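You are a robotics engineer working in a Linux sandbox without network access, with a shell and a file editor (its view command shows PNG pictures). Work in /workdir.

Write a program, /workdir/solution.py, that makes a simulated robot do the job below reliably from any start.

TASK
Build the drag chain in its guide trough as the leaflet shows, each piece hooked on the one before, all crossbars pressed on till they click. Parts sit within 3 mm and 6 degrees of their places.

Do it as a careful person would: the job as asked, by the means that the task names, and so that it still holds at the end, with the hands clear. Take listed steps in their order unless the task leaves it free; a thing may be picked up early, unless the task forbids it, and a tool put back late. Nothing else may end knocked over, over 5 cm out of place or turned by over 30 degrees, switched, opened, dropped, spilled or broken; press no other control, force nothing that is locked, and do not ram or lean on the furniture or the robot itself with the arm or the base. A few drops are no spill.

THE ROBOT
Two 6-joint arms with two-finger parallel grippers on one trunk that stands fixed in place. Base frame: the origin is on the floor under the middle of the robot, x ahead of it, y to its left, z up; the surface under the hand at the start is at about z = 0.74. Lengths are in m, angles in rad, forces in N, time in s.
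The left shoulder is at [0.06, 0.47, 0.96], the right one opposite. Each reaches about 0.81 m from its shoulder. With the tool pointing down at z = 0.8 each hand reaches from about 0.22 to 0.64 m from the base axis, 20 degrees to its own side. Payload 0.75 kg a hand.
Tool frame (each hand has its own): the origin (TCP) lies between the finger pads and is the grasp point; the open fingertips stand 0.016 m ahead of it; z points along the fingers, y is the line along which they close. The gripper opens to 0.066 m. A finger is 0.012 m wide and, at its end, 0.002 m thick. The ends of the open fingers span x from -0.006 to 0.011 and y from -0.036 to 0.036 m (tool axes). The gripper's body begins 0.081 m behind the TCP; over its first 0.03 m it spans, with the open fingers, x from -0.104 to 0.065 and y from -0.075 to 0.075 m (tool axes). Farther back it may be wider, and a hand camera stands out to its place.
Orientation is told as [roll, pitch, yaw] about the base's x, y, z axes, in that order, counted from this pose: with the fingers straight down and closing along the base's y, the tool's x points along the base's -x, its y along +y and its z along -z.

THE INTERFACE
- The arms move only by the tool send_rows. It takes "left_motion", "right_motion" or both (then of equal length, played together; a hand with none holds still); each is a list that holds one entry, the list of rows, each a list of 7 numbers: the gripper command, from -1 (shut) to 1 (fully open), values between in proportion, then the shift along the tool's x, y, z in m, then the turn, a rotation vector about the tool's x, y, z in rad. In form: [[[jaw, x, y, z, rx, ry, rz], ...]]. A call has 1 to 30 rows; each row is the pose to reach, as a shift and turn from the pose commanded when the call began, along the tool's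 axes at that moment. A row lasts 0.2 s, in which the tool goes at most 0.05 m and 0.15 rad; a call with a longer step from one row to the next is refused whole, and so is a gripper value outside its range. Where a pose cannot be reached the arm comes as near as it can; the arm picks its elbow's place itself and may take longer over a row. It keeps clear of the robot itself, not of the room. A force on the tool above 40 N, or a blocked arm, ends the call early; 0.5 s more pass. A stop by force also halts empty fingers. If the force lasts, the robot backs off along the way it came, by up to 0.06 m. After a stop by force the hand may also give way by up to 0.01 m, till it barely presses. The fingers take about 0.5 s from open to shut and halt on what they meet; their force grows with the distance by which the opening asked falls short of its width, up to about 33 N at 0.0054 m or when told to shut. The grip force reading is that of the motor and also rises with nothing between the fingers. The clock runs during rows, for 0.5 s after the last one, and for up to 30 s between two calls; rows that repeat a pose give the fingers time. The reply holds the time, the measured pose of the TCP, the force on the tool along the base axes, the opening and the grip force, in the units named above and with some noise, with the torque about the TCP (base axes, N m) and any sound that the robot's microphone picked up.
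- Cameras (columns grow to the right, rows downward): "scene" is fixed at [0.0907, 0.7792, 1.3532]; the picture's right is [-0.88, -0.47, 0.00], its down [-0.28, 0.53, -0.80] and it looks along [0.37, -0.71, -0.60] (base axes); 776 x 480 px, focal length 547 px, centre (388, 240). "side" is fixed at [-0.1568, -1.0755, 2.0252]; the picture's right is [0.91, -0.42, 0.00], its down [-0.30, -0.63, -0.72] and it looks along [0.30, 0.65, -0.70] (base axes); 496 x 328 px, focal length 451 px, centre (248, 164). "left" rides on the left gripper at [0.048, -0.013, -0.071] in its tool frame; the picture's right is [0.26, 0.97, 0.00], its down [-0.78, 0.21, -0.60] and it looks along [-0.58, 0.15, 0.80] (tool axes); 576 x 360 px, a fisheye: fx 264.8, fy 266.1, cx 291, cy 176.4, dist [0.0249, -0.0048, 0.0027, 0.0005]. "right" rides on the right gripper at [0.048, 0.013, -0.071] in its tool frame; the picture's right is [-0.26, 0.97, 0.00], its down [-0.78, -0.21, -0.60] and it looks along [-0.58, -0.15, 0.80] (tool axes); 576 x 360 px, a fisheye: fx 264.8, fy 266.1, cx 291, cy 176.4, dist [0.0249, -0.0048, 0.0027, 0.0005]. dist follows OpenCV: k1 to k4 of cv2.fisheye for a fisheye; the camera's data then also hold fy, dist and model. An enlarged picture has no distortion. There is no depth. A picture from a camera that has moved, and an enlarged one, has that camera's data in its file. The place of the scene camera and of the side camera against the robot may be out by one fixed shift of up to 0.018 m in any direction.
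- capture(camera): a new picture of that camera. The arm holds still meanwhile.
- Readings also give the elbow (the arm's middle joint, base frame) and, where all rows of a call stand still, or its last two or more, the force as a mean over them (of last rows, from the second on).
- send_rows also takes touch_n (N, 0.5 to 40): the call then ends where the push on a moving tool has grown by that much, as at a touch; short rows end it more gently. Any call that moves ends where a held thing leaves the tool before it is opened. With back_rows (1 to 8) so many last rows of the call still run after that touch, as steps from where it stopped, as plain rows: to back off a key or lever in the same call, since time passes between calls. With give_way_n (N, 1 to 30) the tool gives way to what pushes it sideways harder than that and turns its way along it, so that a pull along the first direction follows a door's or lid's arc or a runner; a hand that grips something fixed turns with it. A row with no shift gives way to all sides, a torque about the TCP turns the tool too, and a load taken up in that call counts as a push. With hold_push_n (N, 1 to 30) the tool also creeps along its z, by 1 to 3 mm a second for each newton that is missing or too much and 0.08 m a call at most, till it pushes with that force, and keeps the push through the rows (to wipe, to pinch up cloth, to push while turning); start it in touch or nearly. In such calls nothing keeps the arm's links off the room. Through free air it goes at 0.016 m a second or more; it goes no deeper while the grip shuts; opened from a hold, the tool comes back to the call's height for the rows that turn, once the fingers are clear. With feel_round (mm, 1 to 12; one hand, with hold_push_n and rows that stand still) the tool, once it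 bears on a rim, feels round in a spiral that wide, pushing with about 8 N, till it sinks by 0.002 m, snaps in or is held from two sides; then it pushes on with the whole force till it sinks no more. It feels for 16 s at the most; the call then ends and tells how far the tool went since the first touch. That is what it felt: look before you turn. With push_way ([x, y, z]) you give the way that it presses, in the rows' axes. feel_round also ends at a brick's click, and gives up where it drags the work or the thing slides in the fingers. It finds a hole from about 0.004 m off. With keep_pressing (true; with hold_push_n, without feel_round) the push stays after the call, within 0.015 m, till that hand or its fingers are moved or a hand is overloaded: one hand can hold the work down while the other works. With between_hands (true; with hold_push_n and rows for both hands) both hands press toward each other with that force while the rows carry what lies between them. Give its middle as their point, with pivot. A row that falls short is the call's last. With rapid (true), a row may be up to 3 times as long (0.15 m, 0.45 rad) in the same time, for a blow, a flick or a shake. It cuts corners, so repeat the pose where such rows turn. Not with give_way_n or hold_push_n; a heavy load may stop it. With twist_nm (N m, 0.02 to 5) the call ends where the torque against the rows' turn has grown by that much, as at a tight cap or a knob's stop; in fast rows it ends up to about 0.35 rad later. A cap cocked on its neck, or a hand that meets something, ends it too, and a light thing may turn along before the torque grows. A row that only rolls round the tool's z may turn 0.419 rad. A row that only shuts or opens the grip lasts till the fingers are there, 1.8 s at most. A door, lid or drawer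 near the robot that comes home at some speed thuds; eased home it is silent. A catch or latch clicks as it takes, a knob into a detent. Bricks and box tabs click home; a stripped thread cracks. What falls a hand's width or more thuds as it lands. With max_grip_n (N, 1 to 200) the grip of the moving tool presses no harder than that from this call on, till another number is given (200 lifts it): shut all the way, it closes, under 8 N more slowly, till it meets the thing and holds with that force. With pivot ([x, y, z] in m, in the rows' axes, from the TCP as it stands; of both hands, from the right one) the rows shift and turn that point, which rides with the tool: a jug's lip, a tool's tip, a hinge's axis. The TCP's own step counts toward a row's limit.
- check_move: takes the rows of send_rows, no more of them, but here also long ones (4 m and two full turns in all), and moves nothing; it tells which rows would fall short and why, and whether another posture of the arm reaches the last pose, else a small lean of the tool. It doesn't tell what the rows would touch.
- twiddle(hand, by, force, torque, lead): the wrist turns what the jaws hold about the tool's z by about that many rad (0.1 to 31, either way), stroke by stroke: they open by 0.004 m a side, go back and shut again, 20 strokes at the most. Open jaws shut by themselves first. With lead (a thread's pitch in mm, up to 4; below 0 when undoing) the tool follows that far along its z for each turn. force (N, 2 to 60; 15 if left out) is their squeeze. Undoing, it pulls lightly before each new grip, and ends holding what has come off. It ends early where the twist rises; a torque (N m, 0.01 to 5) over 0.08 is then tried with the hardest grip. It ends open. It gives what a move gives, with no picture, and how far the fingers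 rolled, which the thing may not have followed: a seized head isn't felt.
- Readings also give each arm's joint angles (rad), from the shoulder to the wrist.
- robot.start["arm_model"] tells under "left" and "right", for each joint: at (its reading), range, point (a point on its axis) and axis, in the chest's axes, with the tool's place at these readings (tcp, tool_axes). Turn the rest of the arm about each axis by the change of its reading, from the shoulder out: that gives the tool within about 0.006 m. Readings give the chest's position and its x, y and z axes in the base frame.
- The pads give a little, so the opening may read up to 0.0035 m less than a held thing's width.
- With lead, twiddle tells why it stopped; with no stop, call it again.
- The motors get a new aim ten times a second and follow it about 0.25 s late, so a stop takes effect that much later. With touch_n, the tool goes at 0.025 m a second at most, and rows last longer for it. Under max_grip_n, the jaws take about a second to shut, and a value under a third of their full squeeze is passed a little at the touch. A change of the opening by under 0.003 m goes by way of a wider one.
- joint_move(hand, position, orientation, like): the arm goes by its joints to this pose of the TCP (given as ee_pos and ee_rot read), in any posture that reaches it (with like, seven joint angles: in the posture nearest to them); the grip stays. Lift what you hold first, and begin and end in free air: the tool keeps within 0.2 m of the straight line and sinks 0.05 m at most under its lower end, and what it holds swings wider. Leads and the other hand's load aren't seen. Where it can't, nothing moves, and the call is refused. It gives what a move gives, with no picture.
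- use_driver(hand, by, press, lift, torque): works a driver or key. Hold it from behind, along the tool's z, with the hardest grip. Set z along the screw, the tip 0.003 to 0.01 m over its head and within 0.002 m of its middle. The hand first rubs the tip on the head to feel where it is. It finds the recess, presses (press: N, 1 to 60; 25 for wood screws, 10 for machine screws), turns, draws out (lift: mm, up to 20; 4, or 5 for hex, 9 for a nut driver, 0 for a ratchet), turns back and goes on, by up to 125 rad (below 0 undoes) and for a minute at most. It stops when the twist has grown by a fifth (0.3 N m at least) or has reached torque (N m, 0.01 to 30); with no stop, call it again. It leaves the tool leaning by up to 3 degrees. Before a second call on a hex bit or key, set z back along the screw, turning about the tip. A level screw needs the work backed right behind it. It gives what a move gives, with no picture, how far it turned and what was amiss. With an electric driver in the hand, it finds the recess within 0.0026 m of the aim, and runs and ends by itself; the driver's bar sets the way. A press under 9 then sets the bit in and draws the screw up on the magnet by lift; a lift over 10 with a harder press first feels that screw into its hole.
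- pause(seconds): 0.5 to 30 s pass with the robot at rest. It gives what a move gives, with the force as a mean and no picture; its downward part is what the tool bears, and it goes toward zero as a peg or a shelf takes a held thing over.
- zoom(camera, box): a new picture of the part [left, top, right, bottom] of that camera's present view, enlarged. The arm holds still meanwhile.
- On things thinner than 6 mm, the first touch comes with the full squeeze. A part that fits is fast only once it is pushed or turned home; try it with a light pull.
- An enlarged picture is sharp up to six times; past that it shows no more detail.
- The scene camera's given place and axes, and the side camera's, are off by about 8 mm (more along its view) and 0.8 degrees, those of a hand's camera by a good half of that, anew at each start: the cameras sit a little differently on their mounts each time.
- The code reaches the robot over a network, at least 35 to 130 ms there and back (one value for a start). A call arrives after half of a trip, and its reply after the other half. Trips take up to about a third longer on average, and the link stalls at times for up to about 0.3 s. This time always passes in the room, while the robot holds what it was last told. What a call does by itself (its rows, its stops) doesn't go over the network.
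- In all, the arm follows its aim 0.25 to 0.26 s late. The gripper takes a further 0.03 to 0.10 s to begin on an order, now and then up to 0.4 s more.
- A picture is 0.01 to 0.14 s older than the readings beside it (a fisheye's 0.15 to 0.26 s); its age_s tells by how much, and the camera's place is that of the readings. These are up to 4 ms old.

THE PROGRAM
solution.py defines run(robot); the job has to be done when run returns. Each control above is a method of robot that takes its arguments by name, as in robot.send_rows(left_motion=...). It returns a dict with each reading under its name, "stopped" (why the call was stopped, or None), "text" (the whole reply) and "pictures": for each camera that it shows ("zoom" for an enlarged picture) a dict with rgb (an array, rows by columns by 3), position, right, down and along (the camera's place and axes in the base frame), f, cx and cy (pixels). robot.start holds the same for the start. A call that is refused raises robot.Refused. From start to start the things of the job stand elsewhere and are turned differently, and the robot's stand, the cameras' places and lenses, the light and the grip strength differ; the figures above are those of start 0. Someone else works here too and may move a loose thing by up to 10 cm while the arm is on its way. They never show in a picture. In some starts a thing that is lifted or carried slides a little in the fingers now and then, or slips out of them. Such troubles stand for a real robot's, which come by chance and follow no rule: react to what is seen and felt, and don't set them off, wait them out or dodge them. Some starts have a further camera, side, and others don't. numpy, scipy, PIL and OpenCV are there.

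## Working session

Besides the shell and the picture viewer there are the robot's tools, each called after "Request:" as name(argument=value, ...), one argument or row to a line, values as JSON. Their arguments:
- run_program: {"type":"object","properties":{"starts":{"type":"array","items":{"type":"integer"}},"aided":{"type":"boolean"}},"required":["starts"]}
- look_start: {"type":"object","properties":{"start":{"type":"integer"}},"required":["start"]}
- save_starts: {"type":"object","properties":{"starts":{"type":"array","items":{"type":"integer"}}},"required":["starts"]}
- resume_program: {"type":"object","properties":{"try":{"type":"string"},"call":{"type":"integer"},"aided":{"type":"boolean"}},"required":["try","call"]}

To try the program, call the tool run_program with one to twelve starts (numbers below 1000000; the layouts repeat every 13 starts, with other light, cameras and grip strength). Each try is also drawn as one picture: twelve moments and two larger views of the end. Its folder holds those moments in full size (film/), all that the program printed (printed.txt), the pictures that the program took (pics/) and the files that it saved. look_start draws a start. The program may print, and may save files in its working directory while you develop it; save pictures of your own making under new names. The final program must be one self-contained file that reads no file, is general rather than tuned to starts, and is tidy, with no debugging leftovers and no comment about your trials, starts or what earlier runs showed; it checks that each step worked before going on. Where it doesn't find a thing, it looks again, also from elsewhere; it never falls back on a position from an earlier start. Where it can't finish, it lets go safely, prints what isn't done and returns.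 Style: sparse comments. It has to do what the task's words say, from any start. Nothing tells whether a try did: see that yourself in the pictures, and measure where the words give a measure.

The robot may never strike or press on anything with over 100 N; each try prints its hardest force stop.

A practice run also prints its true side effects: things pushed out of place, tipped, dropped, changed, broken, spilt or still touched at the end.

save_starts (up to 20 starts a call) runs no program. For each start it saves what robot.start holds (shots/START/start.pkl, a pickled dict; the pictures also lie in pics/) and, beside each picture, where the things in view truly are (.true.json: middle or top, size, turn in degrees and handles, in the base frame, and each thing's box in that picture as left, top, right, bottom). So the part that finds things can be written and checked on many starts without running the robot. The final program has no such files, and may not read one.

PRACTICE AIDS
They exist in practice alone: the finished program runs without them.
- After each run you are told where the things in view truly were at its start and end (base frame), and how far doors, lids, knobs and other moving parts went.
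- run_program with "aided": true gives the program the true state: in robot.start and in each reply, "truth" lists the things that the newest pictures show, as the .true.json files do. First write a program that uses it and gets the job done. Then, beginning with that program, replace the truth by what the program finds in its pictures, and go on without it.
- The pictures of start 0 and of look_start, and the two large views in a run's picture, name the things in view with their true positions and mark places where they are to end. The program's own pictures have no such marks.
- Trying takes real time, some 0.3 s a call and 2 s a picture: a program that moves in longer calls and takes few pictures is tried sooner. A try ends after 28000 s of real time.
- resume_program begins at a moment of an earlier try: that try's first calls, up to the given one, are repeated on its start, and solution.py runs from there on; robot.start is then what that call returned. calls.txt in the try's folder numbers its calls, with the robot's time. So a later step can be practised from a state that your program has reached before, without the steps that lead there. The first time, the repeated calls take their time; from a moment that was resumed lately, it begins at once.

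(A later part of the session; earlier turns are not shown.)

```bash
cd /workdir; for s in 131 142 150; do echo == $s; grep -E "TRUE|refit|Error|END" runs/021_start$s/notes.txt | sed 's/  */ /g' | cut -c1-75; done; python3 dev/odd.py 21
```

```text
== 131
[33] refit anchor loose 0.77 [603.2 100.4 768.9] [-0.7 -1.1 -1.3 -0.6 0.9 0
[91] refit anchor lost 0.72 [479.1 168.2 773.8] [4.1 -20.6 -70.1 1.0 0.9 22
[238] TRUE loose chain link [491.0 9.0 778.0] -104.0 10
[283] refit link lost 0.7 [488.5 11.9 779.1] [3.6 -23.2 -58.3 0.0 -9.3 6.3]
[287] refit link loose 0.76 [488.2 11.9 779.6] [-0.1 -0.7 -7.3 -0.5 4.5 -0.
[509] refit link loose 0.58 [505.2 -294.8 768.0] [-3.1 -3.4 -0.9 -0.1 1.7 -
[541] refit link fitted 0.64 [480.4 -38.2 774.5] [0.0 1.7 -0.1 0.9 0.2 0.1]
[634] TRUE white crossbar [393.0 141.0 760.0] -140.0 180
[634] TRUE white crossbar [369.0 193.0 760.0] 59.0 0
[634] TRUE white crossbar [559.0 225.0 760.0] -65.0 0
[688] TRUE white crossbar [393.0 141.0 760.0] -140.0 180
[688] TRUE white crossbar [482.0 82.0 784.0] 135.0 133
[849] TRUE white crossbar [482.0 82.0 784.0] 136.0 133
[849] TRUE white crossbar [397.0 -14.0 757.0] -103.0 90
[906] refit bar lost 0.59 [488.0 61.1 796.8] [-1.5 10.1 -37.2 -39.6 -149.4 
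[953] refit bar lost 0.72 [481.0 58.2 794.6] [-13.8 -6.5 -13.3 153.2 -0.5 -
[955] refit bar loose 0.77 [482.0 57.9 795.7] [0.6 0.4 -3.3 0.7 -6.7 -0.1]
[1011] END cpu 259
== 142
[74] TRUE blue anchor bracket [530.0 159.0 779.0] -80.0 31
[114] refit anchor lost 0.77 [527.9 157.8 779.2] [5.9 3.8 -62.8 -5.5 29.6 -
[262] TRUE loose chain link [418.0 -75.0 778.0] -76.0 90
[526] TRUE white crossbar [384.0 -3.0 760.0] 101.0 0
[526] TRUE white crossbar [573.0 -33.0 760.0] 78.0 180
[588] TRUE white crossbar [384.0 -3.0 760.0] 102.0 0
[588] TRUE white crossbar [374.0 -83.0 760.0] 174.0 180
[588] TRUE white crossbar [573.0 -33.0 760.0] 78.0 180
[663] TRUE white crossbar [603.0 -67.0 760.0] -69.0 0
[663] TRUE white crossbar [374.0 -83.0 760.0] 174.0 180
[663] TRUE white crossbar [573.0 -33.0 760.0] 78.0 180
[854] END cpu 136
== 150
[47] TRUE blue anchor bracket [434.0 243.0 778.0] -70.0 27
[85] refit anchor lost 0.68 [430.1 246.3 778.0] [-8.0 -9.1 -66.8 13.9 -22.4
[231] TRUE loose chain link [459.0 65.0 807.0] -135.0 0
[272] refit bar loose 0.64 [342.7 -31.1 762.8] [-0.3 -2.7 0.8 -11.0 1.7 0.2
[272] refit link lost 0.6 [455.7 67.5 807.9] [-1.3 1.7 -34.8 0.4 0.5 0.2]
[458] TRUE white crossbar [460.0 100.0 790.0] 150.0 90
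[498] refit bar lost 0.74 [456.1 103.1 792.1] [-3.6 -17.2 -48.2 -90.3 -2.7 
[546] refit bar lost 0.76 [456.2 103.2 791.8] [-0.0 0.0 0.8 -0.1 0.7 0.2]
[618] TRUE white crossbar [488.0 76.0 783.0] -160.0 99
[754] TRUE white crossbar [496.0 88.0 780.0] 105.0 61
[754] TRUE white crossbar [560.0 87.0 757.0] -74.0 90
[807] refit bar lost 0.72 [476.2 114.5 795.9] [2.8 25.5 -52.7 19.3 -13.1 16
[889] refit bar lost 0.79 [462.8 36.6 789.1] [-16.9 -75.1 5.5 -12.4 0.2 -14
[993] refit bar fitted 0.6 [473.5 105.4 778.1] [-2.4 -6.1 0.5 -3.4 -3.5 -0.
[1039] END cpu 339
131 moves27 0.92 0.94 0.5 33:refit 49:TESTDROP SEARCH*11 77:LOST-bar SEARCH*5 91:RUMMAGE 91:refit 33anchor:FAILED 234:TESTDROP SEARCH*5 251:trough SEARCH*11 283:RUMMAGE 283:refit 287:refit 298:at5.4 315:doubt-link1 326:doubt-link2 328:doubt-link3 330:doubt-link4 330:SEARCH 435:LOST-link 509:refit 541:refit 631:TESTDROP 634:SEARCH 617bar:FAILED 685:TESTDROP SEARCH*16 730:RUMMAGE 732:RUMMAGE 735:doubt-bar1 735:RUMMAGE 738:RUMMAGE 741:RUMMAGE 744:RUMMAGE 747:RUMMAGE 673bar:FAILED 844:TESTDROP SEARCH*18 906:RUMMAGE 906:refit 828bar:FAILED 912:LOST-bar SEARCH*16 953:RUMMAGE 953:refit 955:refit 908bar:FAILED 958:LOST-bar SEARCH*16 1000:RUMMAGE 1002:RUMMAGE 1005:RUMMAGE 1008:RUMMAGE 955bar:FAILED 1010:LOST-bar cpu259
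142 moves29 0.87 0.91 0.59 47:at4.6 71:TESTDROP SEARCH*16 114:RUMMAGE 114:refit 58anchor:FAILED 259:TESTDROP 262:SEARCH 248link:FAILED 286:LOST-link 346:LOST-bar 346:SEARCH 523:TESTDROP 526:SEARCH 528:SEARCH 504bar:FAILED 546:LOST-bar 563:SEARCH 569:LOST-bar 569:SEARCH 567bar:FAILED 585:TESTDROP 588:SEARCH 590:LOST-bar SEARCH*4 571bar:FAILED 638:LOST-bar 638:SEARCH 660:TESTDROP 663:SEARCH 641bar:FAILED 668:LOST-bar 685:SEARCH 725:LOST-bar 742:SEARCH 748:LOST-bar 748:SEARCH 744bar:FAILED SEARCH*3 cpu136
150 moves26 0.92 0.91 0.68 44:TESTDROP SEARCH*16 85:RUMMAGE 85:refit 33anchor:FAILED 226:TESTDROP SEARCH*3 237:doubt-link1 SEARCH*13 272:doubt-link1 272:refit 272:RUMMAGE 272:refit 212link:FAILED 455:TESTDROP SEARCH*16 498:RUMMAGE 498:refit 441bar:FAILED 505:LOST-bar SEARCH*16 546:RUMMAGE 546:refit 500bar:FAILED 615:TESTDROP SEARCH*16 663:RUMMAGE 665:RUMMAGE 667:RUMMAGE 670:RUMMAGE 673:RUMMAGE 676:RUMMAGE 678:RUMMAGE 600bar:FAILED 751:TESTDROP SEARCH*18 803:RUMMAGE 805:RUMMAGE 807:RUMMAGE 807:refit 809:LOST-bar 737bar:FAILED 821:doubt-bar1 823:doubt-bar2 823:doubt-link1 825:doubt-bar3 834:doubt-bar4 834:doubt-bar1 834:doubt-link1 834:doubt-link1 836:doubt-bar5 836:doubt-bar2 836:doubt-link1 836:doubt-link2 838:doubt-bar6 838:doubt-bar3 838:doubt-link2 838:doubt-link2 838:doubt-link3 838:SEARCH 840:doubt-bar4 840:doubt-link3 840:doubt-link4 842:doubt-bar5 842:doubt-link3 842:doubt-link4 844:doubt-bar
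```

```bash
cd /workdir; ls; wc -l src/*; cp -r src src_v19; ls runs | tail -8
```

```text
dev
pics
runs
shots
solution.py
src
src_v14
src_v17
src_v18
start0
   88 src/a_geom.py
   99 src/b_shape.py
  116 src/c_models.py
  242 src/d_view.py
   52 src/e_kin.py
   55 src/f_estimate.py
  193 src/g_arm.py
  105 src/h_calibrate.py
  299 src/i_bench.py
  224 src/j_plan.py
  102 src/j_touch.py
  474 src/k_job.py
 2049 total
019_start153
020_start131
020_start133
020_start142
020_start145
021_start131
021_start142
021_start150
```

```bash
cd /workdir; cat src/d_view.py src/i_bench.py | head -c 29000
```

```text
# ---------------------------------------------------------------- pictures

SLIDE_LIMIT = 60
COLOUR_SHARE = {"anchor": 0.25, "end": 0.08, "link": 0.15, "bar": 0.3}
LENIENCY = {"anchor": 0.0, "end": 0.0, "link": 0.08, "bar": -0.05}


class View:
    """An undistorted picture and the camera's pose as the robot tells it."""

    def __init__(self, picture):
        self.rgb = np.ascontiguousarray(picture["rgb"], np.uint8)
        self.f = picture["f"]
        self.centre = np.array([picture["cx"], picture["cy"]]) - 0.5
        axes = np.array([picture["right"], picture["down"], picture["along"]]).T
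        self.told = pose(picture["position"], Rotation.from_matrix(axes).as_matrix())
        self.size = np.array(self.rgb.shape[1::-1])
        self.tone = cv2.GaussianBlur(16 * np.sqrt(self.rgb.astype(np.float32) + 8), (0, 0), 0.8)
        self.block([])

    def project(self, points):
        return self.f * points[..., :2] / np.maximum(points[..., 2:], 1e-3) + self.centre

    def ray(self, pixel):
        return unit(np.r_[(np.asarray(pixel) - self.centre) / self.f, 1.0])

    def inside(self, pixels, margin=3):
        return ((pixels >= margin) & (pixels <= self.size - 1 - margin)).all(-1)

    def sample(self, image, pixels):
        pixels = pixels.astype(np.float32)
        return cv2.remap(image, pixels[..., 0], pixels[..., 1], cv2.INTER_LINEAR, borderMode=cv2.BORDER_REPLICATE)

    def visible(self, shape, T, others=(), every=1):
        """Edge points of a shape at T (camera frame): places, pixels, pixel normals, silhouette flags."""
        points, out, rim = shape.outline(inv(T)[:3, 3], every)
        points, out = apply(T, points), out @ T[:3, :3].T
        keep = (points[:, 2] > 0.02) & self.inside(self.project(points))
        points, out, rim = points[keep], out[keep], rim[keep]
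        for other, place, margin in [*others, *self.blockers]:
            back = inv(place)
            keep = ~other.hides(apply(back, points), back[:3, 3], margin)
            points, out, rim = points[keep], out[keep], rim[keep]
        return points, self.project(points), unit(out[:, :2]), rim

    def edges_near(self, pixels, normals, reach, count=4):
        """Distances along each normal to the strongest like-directed edges, and their strengths."""
        steps = np.arange(-reach - 2, reach + 3)
        line = pixels[:, None] + steps[:, None] * normals[:, None]
        side = 1.5 * normals[:, None, ::-1] * (1, -1)
        left, mid, right = (self.sample(self.tone, line + k * side) for k in (-1, 0, 1))
        profile = (left + mid + right) / 3
        across = norm(profile[:, 2:] - profile[:, :-2]) / 2
        along = norm(left - right)[:, 2:-2] / 3
        return crests(across, steps[2:-2], along < 0.6 * across[:, 1:-1], count)

    @property
    def pose(self):
        return self.arm.place(self.q) @ self.arm.camera

    @cached_property
    def chroma(self):
        r, g, b = np.moveaxis(cv2.GaussianBlur(self.rgb.astype(np.float32), (0, 0), 1.0) + 6, 2, 0)
        return np.dstack([(g - r) / (g + r), (b - g) / (b + g)])

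    @cached_property
    def green(self):
        share = np.minimum(self.chroma[..., 0], (self.chroma[..., 0] - 1.5 * self.chroma[..., 1]) / 2)
        return np.clip((share - 0.03) / 0.06, 0, 1)

    @cached_property
    def grey(self):
        return (np.abs(self.chroma - (0, 0.02)) < 0.07).all(-1)

    @cached_property
    def colours(self):
        """For each kind of part, the pixels that have its colour."""
        cyan, blue = np.moveaxis(self.chroma, 2, 0)
        light = cv2.GaussianBlur(self.rgb.mean(2), (0, 0), 1.0)
        board = np.median(light[self.green > 0.5]) if self.green.mean() > 0.03 else np.median(light)
        return {"anchor": (cyan > 0.03) & (blue > 0.05) & (cyan + blue > 0.15), "end": cyan + blue < -0.36,
                "link": self.grey & (light < 1.25 * board), "bar": self.grey & (light > min(1.2 * board, 215))}

    def merit(self, kind, fit, trust=0.0):
        """A fit's score, lessened down to the share `trust` where the picture lacks the part's colour."""
        if kind not in self.colours or not fit.score:
            return fit.score
        inside = self.cover([(SHAPES[kind], fit.T)], -1) & (self.clear > 0)
        pale = self.chroma.sum(2) < -0.07 if kind == "end" else self.grey
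        masks = self.colours[kind], self.colours[kind] | pale
        own, filled = (mask[inside].sum() / (inside.sum() + 1) for mask in masks)
        return fit.score * max(trust, min(1, own / COLOUR_SHARE[kind]) * min(1, filled / 0.8)) + LENIENCY[kind]

    @cached_property
    def contours(self):
        return cv2.Canny(np.uint8(self.tone - 8), 12, 24, L2gradient=True) > 0

    def clutter(self, shape, T):
        """The edges within a shape's outline that are not its own, as a share of its own."""
        rest = np.uint8(self.cover([(shape, T)], -2) * self.clear)
        _, pixels, normals, _ = self.visible(shape, T)
        length = shape.spacing * MM * self.f / norm(T[:3, 3])
        for pixel, half in zip(pixels + 0.5, 0.6 * length * normals[:, ::-1] * (1, -1)):
            cv2.line(rest, np.int32(pixel - half), np.int32(pixel + half), 0, 5)
        return rest[self.contours].sum() / (len(pixels) * length + 1)

    def stands_out(self, kind, T, others):
        """False where the part's colour runs on beyond its outline, as on paper, or where it is the board's label."""
        body = [(SHAPES[kind], T)]
        ring = self.cover(body, 10) & ~self.cover(body + others, 3) & (self.clear > 0)
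        label = self.cover([other for other in others if other[0] is BOARD], 4)[self.cover(body)]
        return self.colours[kind][ring].sum() <= (0.2 if kind == "bar" else 0.5) * ring.sum() and label.mean() < 0.7

    def share(self, shape, T, others=()):
        """How much of a shape's outline is in plain sight."""
        if not self.inside(self.project(apply(T, shape.corners))).any():
            return 0.0
        return len(self.visible(shape, T, others, 4)[0]) / max(len(shape.outline(inv(T)[:3, 3], 4)[0]), 1)

    def ground(self, pixel, height):
        """The point at this height that a pixel shows."""
        eye = self.pose
        ray = eye[:3, :3] @ self.ray(pixel)
        return eye[:3, 3] + ray * (height - eye[2, 3]) / min(ray[2], -0.02)

    def block(self, blockers):
        """Sets the (shape, pose, margin) bodies that hide part of the picture."""
        self.blockers = blockers
        self.clear = np.float32(~self.cover(blockers, 6))

    def cover(self, bodies, grow=0):
        """The pixels that these bodies take up."""
        mask = np.zeros(self.rgb.shape[:2], np.uint8)
        for shape, T, *_ in bodies:
            for hull in shape.hulls:
                points = apply(T, hull)
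                if points[:, 2].max() > 0.02:
                    cv2.fillConvexPoly(mask, cv2.convexHull(np.int32(np.round(self.project(points)))), 1)
        kernel = np.ones((2 * abs(grow) + 1,) * 2, np.uint8)
        return (cv2.dilate if grow > 0 else cv2.erode)(mask, kernel) > 0

    @cached_property
    def edge_maps(self):
        """At half size, for eight directions: how near a clear edge of that direction is."""
        small = cv2.resize(self.tone, None, fx=0.5, fy=0.5, interpolation=cv2.INTER_AREA)
        gx, gy = cv2.Sobel(small, -1, 1, 0) / 12, cv2.Sobel(small, -1, 0, 1) / 12
        xx, yy, xy = dot(gx, gx), dot(gy, gy), dot(gx, gy)
        angle, size = 0.5 * np.arctan2(2 * xy, xx - yy), np.sqrt(xx + yy)
        grid = np.dstack(np.meshgrid(np.arange(size.shape[1]), np.arange(size.shape[0])))
        across = np.dstack([np.cos(angle), np.sin(angle)])
        crest = clarity(size) * (size >= np.maximum(self.sample(size, grid + across), self.sample(size, grid - across)))
        maps = []
        for k in range(8):
            layer = (crest * np.cos(angle - k * np.pi / 8) ** 20).astype(np.float32)
            layer = cv2.GaussianBlur(cv2.dilate(layer, np.ones((3, 3))), (0, 0), 1.0)
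            maps.append(np.pad(layer, SLIDE_LIMIT))
        return np.array(maps)

    def mute(self, bodies):
        """Takes the edges of known bodies out of the edge maps."""
        for body in bodies:
            _, pixels, normals, _ = self.visible(*body[:2], [other for other in bodies if other is not body])
            for k, centre in zip(directions(normals), np.int32(pixels / 2) + SLIDE_LIMIT):
                cv2.circle(self.edge_maps[k], centre, 3, 0, -1)

    def slide(self, pixels, normals, rim, reach):
        """The shift of these edge pixels, within reach, that matches the picture best; and how well."""
        r = int(min(reach / 2, SLIDE_LIMIT - 1))
        corners = np.round(pixels / 2 - 0.25).astype(int) + SLIDE_LIMIT - r
        trust = np.where(rim, 1.0, 0.4).tolist()
        total = np.zeros((2 * r + 1, 2 * r + 1), np.float32)
        for k, (u, v), w in zip(directions(normals), corners.tolist(), trust):
            total += w * self.edge_maps[k, v:v + 2 * r + 1, u:u + 2 * r + 1]
        v, u = np.unravel_index(total.argmax(), total.shape)
        return 2.0 * np.array([u - r, v - r]), total[v, u] / max(sum(trust), 1)


def directions(normals):
    return (np.round(np.arctan2(normals[:, 1], normals[:, 0]) * 8 / np.pi).astype(int) % 8).tolist()


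def crests(profile, places, valid, count):
    """The highest peaks of each row: where they lie and how high they are."""
    a, b, c = profile[:, :-2], profile[:, 1:-1], profile[:, 2:]
    height = np.where((b >= a) & (b > c) & valid, b, 0)
    best = np.argsort(-height, axis=1)[:, :count]
    places = places + np.clip(0.5 * (a - c) / np.minimum(a - 2 * b + c, -1e-6), -1, 1)
    return np.take_along_axis(places, best, 1), np.take_along_axis(height, best, 1)


def clarity(strength):
    excess = np.maximum(strength - 1.5, 0)
    return excess / (excess + 4)


class Fit:
    """A pose (camera frame), the share of its edges that the picture shows, and its certainty."""

    def __init__(self, T, score=0.0, count=0, information=None):
        self.T, self.score, self.count = T, score, count
        self.information = np.zeros((6, 6)) if information is None else information


def slopes(view, points, normals, origin):
    """How far each edge pixel moves along its normal for a step of the body about origin."""
    along = np.c_[normals, -dot(normals, points[:, :2]) / points[:, 2]] * (view.f / points[:, 2:])
    return np.c_[along, np.cross(points - origin, along)]


def belief(place_sd, turn_sd, axes=None):
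    """Information matrix for a pose known to these deviations along the given axes."""
    axes = np.eye(3) if axes is None else axes[:3, :3]
    weights = np.r_[np.ones(3) / np.square(place_sd), np.ones(3) / np.square(turn_sd)]
    return both(axes) @ np.diag(weights) @ both(axes).T


def refine(view, shape, T, prior, reaches, others=(), every=1):
    """Moves T till the shape's edges lie on the picture's; prior ties it to where it began."""
    expected, fit = T, Fit(T)
    for reach in reaches:
        points, pixels, normals, rim = view.visible(shape, T, others, every)
        if len(points) < 12:
            return Fit(T)
        places, strengths = view.edges_near(pixels, normals, reach)
        clear = clarity(strengths)
        trust = np.where(rim, 1.0, 0.5)
        body = apply(inv(T), points)
        for spread in np.geomspace(0.6 * reach, max(0.2 * reach, 0.8), 5):
            points = apply(T, body)
            misses = places - dot(view.project(points) - pixels, normals)[:, None]
            votes = clear * np.exp(-0.5 * (misses / spread) ** 2)
            votes *= (trust / (votes.sum(1) + 0.25))[:, None]
            J = slopes(view, points, normals, T[:3, 3])
            scale = every / (2.0 * spread) ** 2
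            information = scale * (J.T * votes.sum(1)) @ J
            pull = scale * J.T @ (votes * misses).sum(1) + prior @ offset(expected, T)
            T = nudged(T, np.linalg.solve(information + prior, pull))
        hits = (clear * np.exp(-0.5 * (misses / 1.3) ** 2)).max(1)
        fit = Fit(T, hits @ trust / trust.sum(), len(points) * every, information)
    return fit


# ---------------------------------------------------------------- what stands where

COUNTS = {"anchor": 1, "link": LINK_COUNT, "end": 1, "bar": LINK_COUNT}
UPRIGHT = np.eye(4)
STANCES = {kind: [UPRIGHT, turn(x=np.pi / 2), turn(x=-np.pi / 2), turn(x=np.pi)] for kind in COUNTS}
STANCES["bar"] = [UPRIGHT, turn(y=np.pi / 2), turn(y=np.pi)]
FLAT = deviations((8 * MM, 8 * MM, 0.3 * MM), (0.3 * DEG, 0.3 * DEG, 10 * DEG))
ASKEW = deviations((8 * MM, 8 * MM, 2 * MM), 10 * DEG)
PERCHED = deviations(10 * MM, 10 * DEG)
PLACED = deviations(1.5 * MM, 1.5 * DEG)
SIGHTING = deviations((0.15 * MM, 0.15 * MM, 0.3 * MM), 0.15 * DEG)
PLAY = deviations((MM, MM, 10 * MM), (10 * DEG, 10 * DEG, DEG))
GOOD_FIT, CLEAR_FIT = 0.42, 0.58
ALONG = np.arange(-0.42, 0.42, 0.005)
LEAFLET_LEAN = 0.4


class Thing:
    def __init__(self, kind, shape, estimate):
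        self.kind, self.shape, self.estimate = kind, shape, estimate
        self.T = np.eye(4)
        self.state = "lost"
        self.tumbled, self.askew, self.unchecked = False, False, True
        self.doubts = 0
        self.failed_grasps = []
        self.carrier = self.mount = None
        self.slot = estimate.enrol(self, ASKEW)

    def absorb(self, step):
        self.T = nudged(self.T, step)

    def put(self, T, spread, state="loose"):
        self.T, self.state = T, state
        self.askew, self.unchecked, self.doubts = spread[3] > 5 * DEG, True, 0
        self.estimate.loosen(self.slot, spread, keep=0.0)

    def bad_luck(self, grasp):
        return sum(0.5 + 1.5 * (failed.width == grasp.width) + 3 * (failed is grasp) for failed in self.failed_grasps)

    def merit(self, view, fit, trust=0.0):
        """A crossbar has much the same outline either way up; the edges within it tell which."""
        plain = self.kind == "bar" and self.state != "fitted" and fit.score > GOOD_FIT
        return view.merit(self.kind, fit, trust) - (max(view.clutter(self.shape, fit.T) - 0.17, 0) if plain else 0)

    @property
    def middle(self):
        return apply(self.T, self.shape.middle)


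class Bench:
    """Keeps track of the kit and the parts. A part is lost, loose, held or fitted."""

    def __init__(self, estimate, kit_pose):
        self.estimate = estimate
        self.board, self.trough = Thing("board", BOARD, estimate), Thing("trough", TROUGH, estimate)
        self.board.put(kit_pose, deviations((0.02, 0.02, 1e-4), (1e-4, 1e-4, 3 * DEG)))
        self.leaflet = np.ones(len(ALONG))
        self.parts = [Thing(kind, SHAPES[kind], estimate) for kind, count in COUNTS.items() for _ in range(count)]

    def those(self, *states, kind=None):
        return [part for part in self.parts if part.state in states and kind in (None, part.kind)]

    def beyond_board(self, points):
        local = apply(inv(self.board.T), points)[..., :2]
        return np.maximum(BOARD_LOW - local, local - BOARD_HIGH).max(-1)

    def in_lane(self, part):
        points = apply(inv(self.trough.T) @ part.T, part.shape.points)[:, :2]
        return (np.abs(points) < TROUGH_HALF + 3 * MM).all(1).any()

    def expect(self, view, thing):
        """A thing's pose in the camera frame, how that depends on the estimate, and its covariance."""
        arm, back = view.arm, inv(view.pose)
        carried = lever(thing.T[:3, 3] - arm.place(view.q)[:3, 3]) @ arm.sensitivity(view.q)
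        H = both(back) @ self.estimate.rows((thing.slot, np.eye(6)), (arm.slot, -carried))
        return back @ thing.T, H, self.estimate.spread(H)

    def learn(self, H, expected, prior, fit, noise):
        pull = (fit.information + prior) @ offset(fit.T, expected)
        blur = np.linalg.inv(np.eye(6) + fit.information * np.square(noise))
        self.estimate.update(H, blur @ fit.information, blur @ pull)

    def bodies(self, view, but=None):
        back = inv(view.pose)
        things = [self.board, self.trough, *self.those("loose", "fitted")]
        return [(thing.shape, back @ thing.T, 0.0) for thing in things if thing is not but]

    def align(self, view, reaches, noise):
        """Matches the green of the board, which works from far off."""
        expected, H, spread = self.expect(view, self.board)
        prior = np.linalg.inv(spread + np.diag(noise ** 2))
        fit = refine(GreenView(view), SHORELINE, expected, prior, reaches)
        if fit.count > 30:
            self.learn(H, expected, prior, fit, noise)
        return fit.score

    def track(self, view, thing):
        """Refits a thing near its known pose: True if it is there, False if not, None if out of sight."""
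        expected, H, spread = self.expect(view, thing)
        others = self.bodies(view, thing)
        if thing in self.parts and view.share(thing.shape, expected, others) < 0.15:
            return None
        noise = SIGHTING * max(1, norm(expected[:3, 3]) / 0.15)
        prior = np.linalg.inv(spread + np.diag(noise ** 2))
        doubt = 2.5 * view.f * np.sqrt(np.trace(spread[:2, :2])) / norm(expected[:3, 3])
        fit = refine(view, thing.shape, expected, prior, (int(np.clip(doubt, 4, 25)), 4, 3), others)
        thing.kind == 'trough' and fit.count > 200 and fit.score < .35 and dbg('      trough', fit.count, round(fit.score, 2)) #D
        if fit.count < 30:
            return None
        if thing.merit(view, fit, 0.85) < GOOD_FIT:
            return None if view.share(thing.shape, expected, others) < 0.6 else False
        self.learn(H, expected, prior, fit, noise)
        return True

    def clear_fit(self, view, part, starts, spread):
        """The best fit of a part from these poses, if it is a clear match."""
        back, others = inv(view.pose), self.bodies(view, part)
        prior = belief(spread[:3], spread[3:], back)
        fits = [refine(view, part.shape, back @ start, prior, (16, 10, 6, 3), others, every=2) for start in starts]
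        for merit, fit in sorted(((part.merit(view, fit), fit) for fit in fits), key=first, reverse=True):
            if merit > CLEAR_FIT and self.credible(view, part, fit.T, others):
                dbg('refit', part.kind, part.state, round(merit, 2), apply(view.pose @ fit.T, part.shape.middle) / MM, six(offset(view.pose @ fit.T, part.T))) #D
                return fit
        return None

    def recover(self, view, part):
        """Gives a part that doesn't match a second chance, from its seat or tipped a little."""
        start = part.carrier.T @ part.mount if part.state == "fitted" else part.T
        tips, spread = ((0, -15 * DEG, 15 * DEG), ASKEW) if part.askew else ((0,), PLACED)
        starts = [pose(part.middle) @ turn(x, y) @ pose(-part.middle) @ start for x, y in product(tips, tips)]
        fit = self.clear_fit(view, part, starts, spread)
        if fit:
            self.estimate.loosen(part.slot, spread / 2)
            expected, H, _ = self.expect(view, part)
            self.learn(H, expected, 0, fit, SIGHTING)
        return fit is not None

    def observe(self, view):
        """Brings everything up to date from one picture and returns the parts it showed."""
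        view.arm.wander(view.q)
        self.track(view, self.board)
        self.track(view, self.trough)
        seen = []
        parts = sorted(self.those("loose", "fitted"), key=lambda part: norm(part.middle - view.pose[:3, 3]))
        for part, there in [(part, self.track(view, part)) for part in parts]:
            if there or there is not None and self.recover(view, part):
                seen.append(part)
                part.doubts = 0
            elif there is not None and part.state == "fitted":
                part.doubts += 1
                dbg('DOUBT', part.kind, part.middle / MM, part.doubts) #D
            elif there is not None:
                part.state, part.unchecked = "lost", True
                dbg('LOST', part.kind, part.middle / MM) #D
        return seen + self.discover(view)

    def jostle(self, by=0.8 * MM):
        """Work on the chain may have shifted the trough and what is in it, each part within its play."""
        self.estimate.loosen(self.trough.slot, deviations((0.5 * MM, 0.5 * MM, 0), (0, 0, 0.15 * DEG)))
        for part in self.those("fitted"):
            self.estimate.loosen(part.slot, deviations((by, by, 0), (0, 0, 0.4 * DEG)))
        for part in self.those("fitted"):
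            seat = part.carrier.T @ part.mount
            carried = lever(seat[:3, 3] - part.carrier.T[:3, 3])
            H = self.estimate.rows((part.slot, np.eye(6)), (part.carrier.slot, -carried))
            self.estimate.update(H, np.diag(PLAY ** -2), offset(seat, part.T) / PLAY ** 2)

    def discover(self, view):
        found = []
        for kind in COUNTS:
            for spot in self.spots(view, kind) if self.those("lost", kind=kind) else ():
                for part in sorted(self.those("lost", kind=kind), key=lambda part: norm(part.middle - spot))[:1]:
                    if self.locate(view, part, spot):
                        found.append(part)
        return found

    def spots(self, view, kind):
        """Places where a patch of this kind's colour and size belongs to no known thing."""
        height = BOARD_Z + SHAPES[kind].middle[2]
        per_mm = MM * view.f / max(view.pose[2, 3] - height, 0.1) / 4
        open_ground = view.clear * ~view.cover(self.bodies(view), 3)

        def small(mask):
            return cv2.resize(mask * open_ground, None, fx=0.25, fy=0.25, interpolation=cv2.INTER_AREA)

        grey = cv2.GaussianBlur(small(view.grey), (0, 0), 4 * per_mm) > 0.5
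        core = cv2.distanceTransform(np.uint8(grey), cv2.DIST_L2, 3) > 36 * per_mm
        backdrop = cv2.distanceTransform(np.uint8(~core), cv2.DIST_L2, 3) < 40 * per_mm
        size = (8 if kind == "bar" else 20) * per_mm
        mask = small(view.colours[kind]) * ~backdrop
        heat = cv2.GaussianBlur(mask, (0, 0), size, borderType=cv2.BORDER_CONSTANT)
        for _ in range(10):
            _, top, _, pixel = cv2.minMaxLoc(heat)
            if top < 0.8 * COLOUR_SHARE[kind]:
                return
            cv2.circle(heat, pixel, int(20 * per_mm + size), 0, -1)
            spot = view.ground(4 * np.array(pixel) + 1.5, height)
            if self.on_table(spot):
                yield spot

    def on_table(self, points):
        ahead = apply(inv(self.board.T), points)[..., 1] > TABLE_FRONT - 0.01
        return ahead & (self.beyond_board(points) < 0.16) & (self.before_leaflet(points) > 0.003)

    def map_leaflet(self, views):
        """The leaflet is the large grey patch behind the board."""
        behind = np.arange(BOARD_HIGH[1] + 0.01, 0.45, 0.005)
        grid = apply(self.board.T, np.dstack(np.meshgrid(ALONG, behind, [-BOARD_THICKNESS], indexing="ij")))
        total, count = plan_view(views, grid, lambda view: view.grey)
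        paper = np.uint8(cv2.blur(np.float32(total >= 0.7 * count), (3, 3)) > 0.4)
        paper = cv2.morphologyEx(paper, cv2.MORPH_CLOSE, np.ones((3, 3)))
        paper = cv2.morphologyEx(paper, cv2.MORPH_OPEN, np.ones((15, 13))) & (count > 0.5)
        foot = np.where(paper.sum(1) > 5, behind[paper.argmax(1)], 1.0)
        self.leaflet = cv2.erode(foot, np.ones((7, 1))).ravel()

    def before_leaflet(self, points):
        x, y, z = np.moveaxis(apply(inv(self.board.T), points), -1, 0)
        return np.interp(x, ALONG, self.leaflet, 1, 1) + LEAFLET_LEAN * z - y

    def locate(self, view, part, spot):
        """Searches all headings and stances of a part round a spot."""
        shape, back, others = part.shape, inv(view.pose), self.bodies(view, part)
        reach = 25 * MM * view.f / norm(apply(back, spot))
        best = GOOD_FIT + 0.05, None
        for stance in STANCES[part.kind] if part.tumbled else STANCES[part.kind][:1 + (part.kind == "bar")]:
            rough = []
            for yaw in np.arange(0, 360, 12) * DEG:
                T = pose(spot) @ turn(z=yaw) @ stance @ pose(-shape.middle)
                _, pixels, normals, rim = view.visible(shape, back @ T, every=3)
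                if len(pixels) > 25:
                    slip, score = view.slide(pixels, normals, rim, reach)
                    moved = view.ground(view.project(apply(back, spot)) + slip, spot[2])
                    rough.append((score, pose(moved - spot) @ T))
            for score, T in sorted(rough, key=first)[-4:]:
                for start, spread in self.restings(view, shape, T) if score > 0.2 else ():
                    prior = belief(spread[:3], spread[3:], back)
                    wide = int(np.clip(reach / 4, 6, 20))
                    fit = refine(view, shape, back @ start, prior, (wide, wide // 2, 3), others, every=2)
                    merit = part.merit(view, fit) - 0.02 * (spread is ASKEW) - 0.02 * (stance is not UPRIGHT)
                    if merit > best[0] and self.credible(view, part, fit.T, others):
                        best = merit, view.pose @ fit.T
            if best[0] > 0.6 and part.kind != "bar":
                break
        part.found = best[0]; best[1] is None or dbg('found', part.kind, apply(best[1], shape.middle) / MM, round(best[0], 2)) #D
        if best[1] is not None:
            edge = np.abs(self.beyond_board(apply(best[1], shape.middle))) < shape.radius
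            part.put(best[1], ASKEW if edge else FLAT)
            self.track(view, part)
        return best[1] is not None

    def rummage(self, view, part, spot):
        """Searches for a part that lies any way up on top of other things."""
        shape, back, stances = part.shape, inv(view.pose), STANCES[part.kind]
        chance = np.random.default_rng(0)
        pixel = view.project(apply(back, spot))
        view.mute(self.bodies(view))
        rough = []
        for i in range(4000):
            stance = turn(*chance.normal(0, 18 * DEG, 2)) @ turn(z=chance.uniform(0, 2 * np.pi)) @ stances[i % len(stances)]
            stance, height = stance @ pose(-shape.middle), BOARD_Z + chance.uniform(15, 58) * MM
            _, pixels, normals, rim = view.visible(shape, back @ pose(view.ground(pixel, height)) @ stance, every=4)
            if len(pixels) > 40:
                slip, score = view.slide(pixels, normals, rim, 2 * SLIDE_LIMIT)
                rough.append((score, pose(view.ground(pixel + slip, height)) @ stance))
        fit = self.clear_fit(view, part, [T for _, T in sorted(rough, key=first)[-60:]], PERCHED)
        if fit:
            part.put(view.pose @ fit.T, PERCHED)
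            self.track(view, part)
        return fit is not None

    def credible(self, view, part, T, others):
        """False for a match (camera frame) that is half hidden, off the table, or really another thing."""
        middle = apply(view.pose @ T, part.shape.middle)
        twins = [other for other in self.those("loose", "fitted", kind=part.kind) if other is not part]
        apart = (12 if part.kind == "bar" else 30) * MM
        return (self.on_table(middle) and all(norm(middle - twin.middle) > apart for twin in twins)
                and view.share(part.shape, T, others) > 0.6 and view.stands_out(part.kind, T, others))

    def restings(self, view, shape, T):
        """Ways to rest that look like T: on the board, on the table, or tipped over the board's edge."""
        middle, R = apply(T, shape.middle), T[:3, :3]
        pixel = view.project(apply(inv(view.pose), middle))
        beyond = self.beyond_board(middle)

        def on(level, rotation):
            height = level - ((shape.corners - shape.middle) @ rotation.T)[:, 2].min()
            return pose(view.ground(pixel, height), rotation) @ pose(-shape.middle)

        if beyond < 15 * MM:
            yield on(BOARD_Z, R), FLAT
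        if beyond > 0:
            yield on(TABLE_Z, R), FLAT
        if -25 * MM < beyond < shape.radius:
            outward = unit([self.beyond_board(middle + MM * axis) - beyond for axis in np.eye(3)])
            sideways = R[:, 1] * np.sign(R[:, 1] @ outward)
            for way, angle in ((outward, 14), (sideways, 18), (outward, 30)):
                yield on(TABLE_Z, rot(np.cross(UP, way) * angle * DEG) @ R), ASKEW
```

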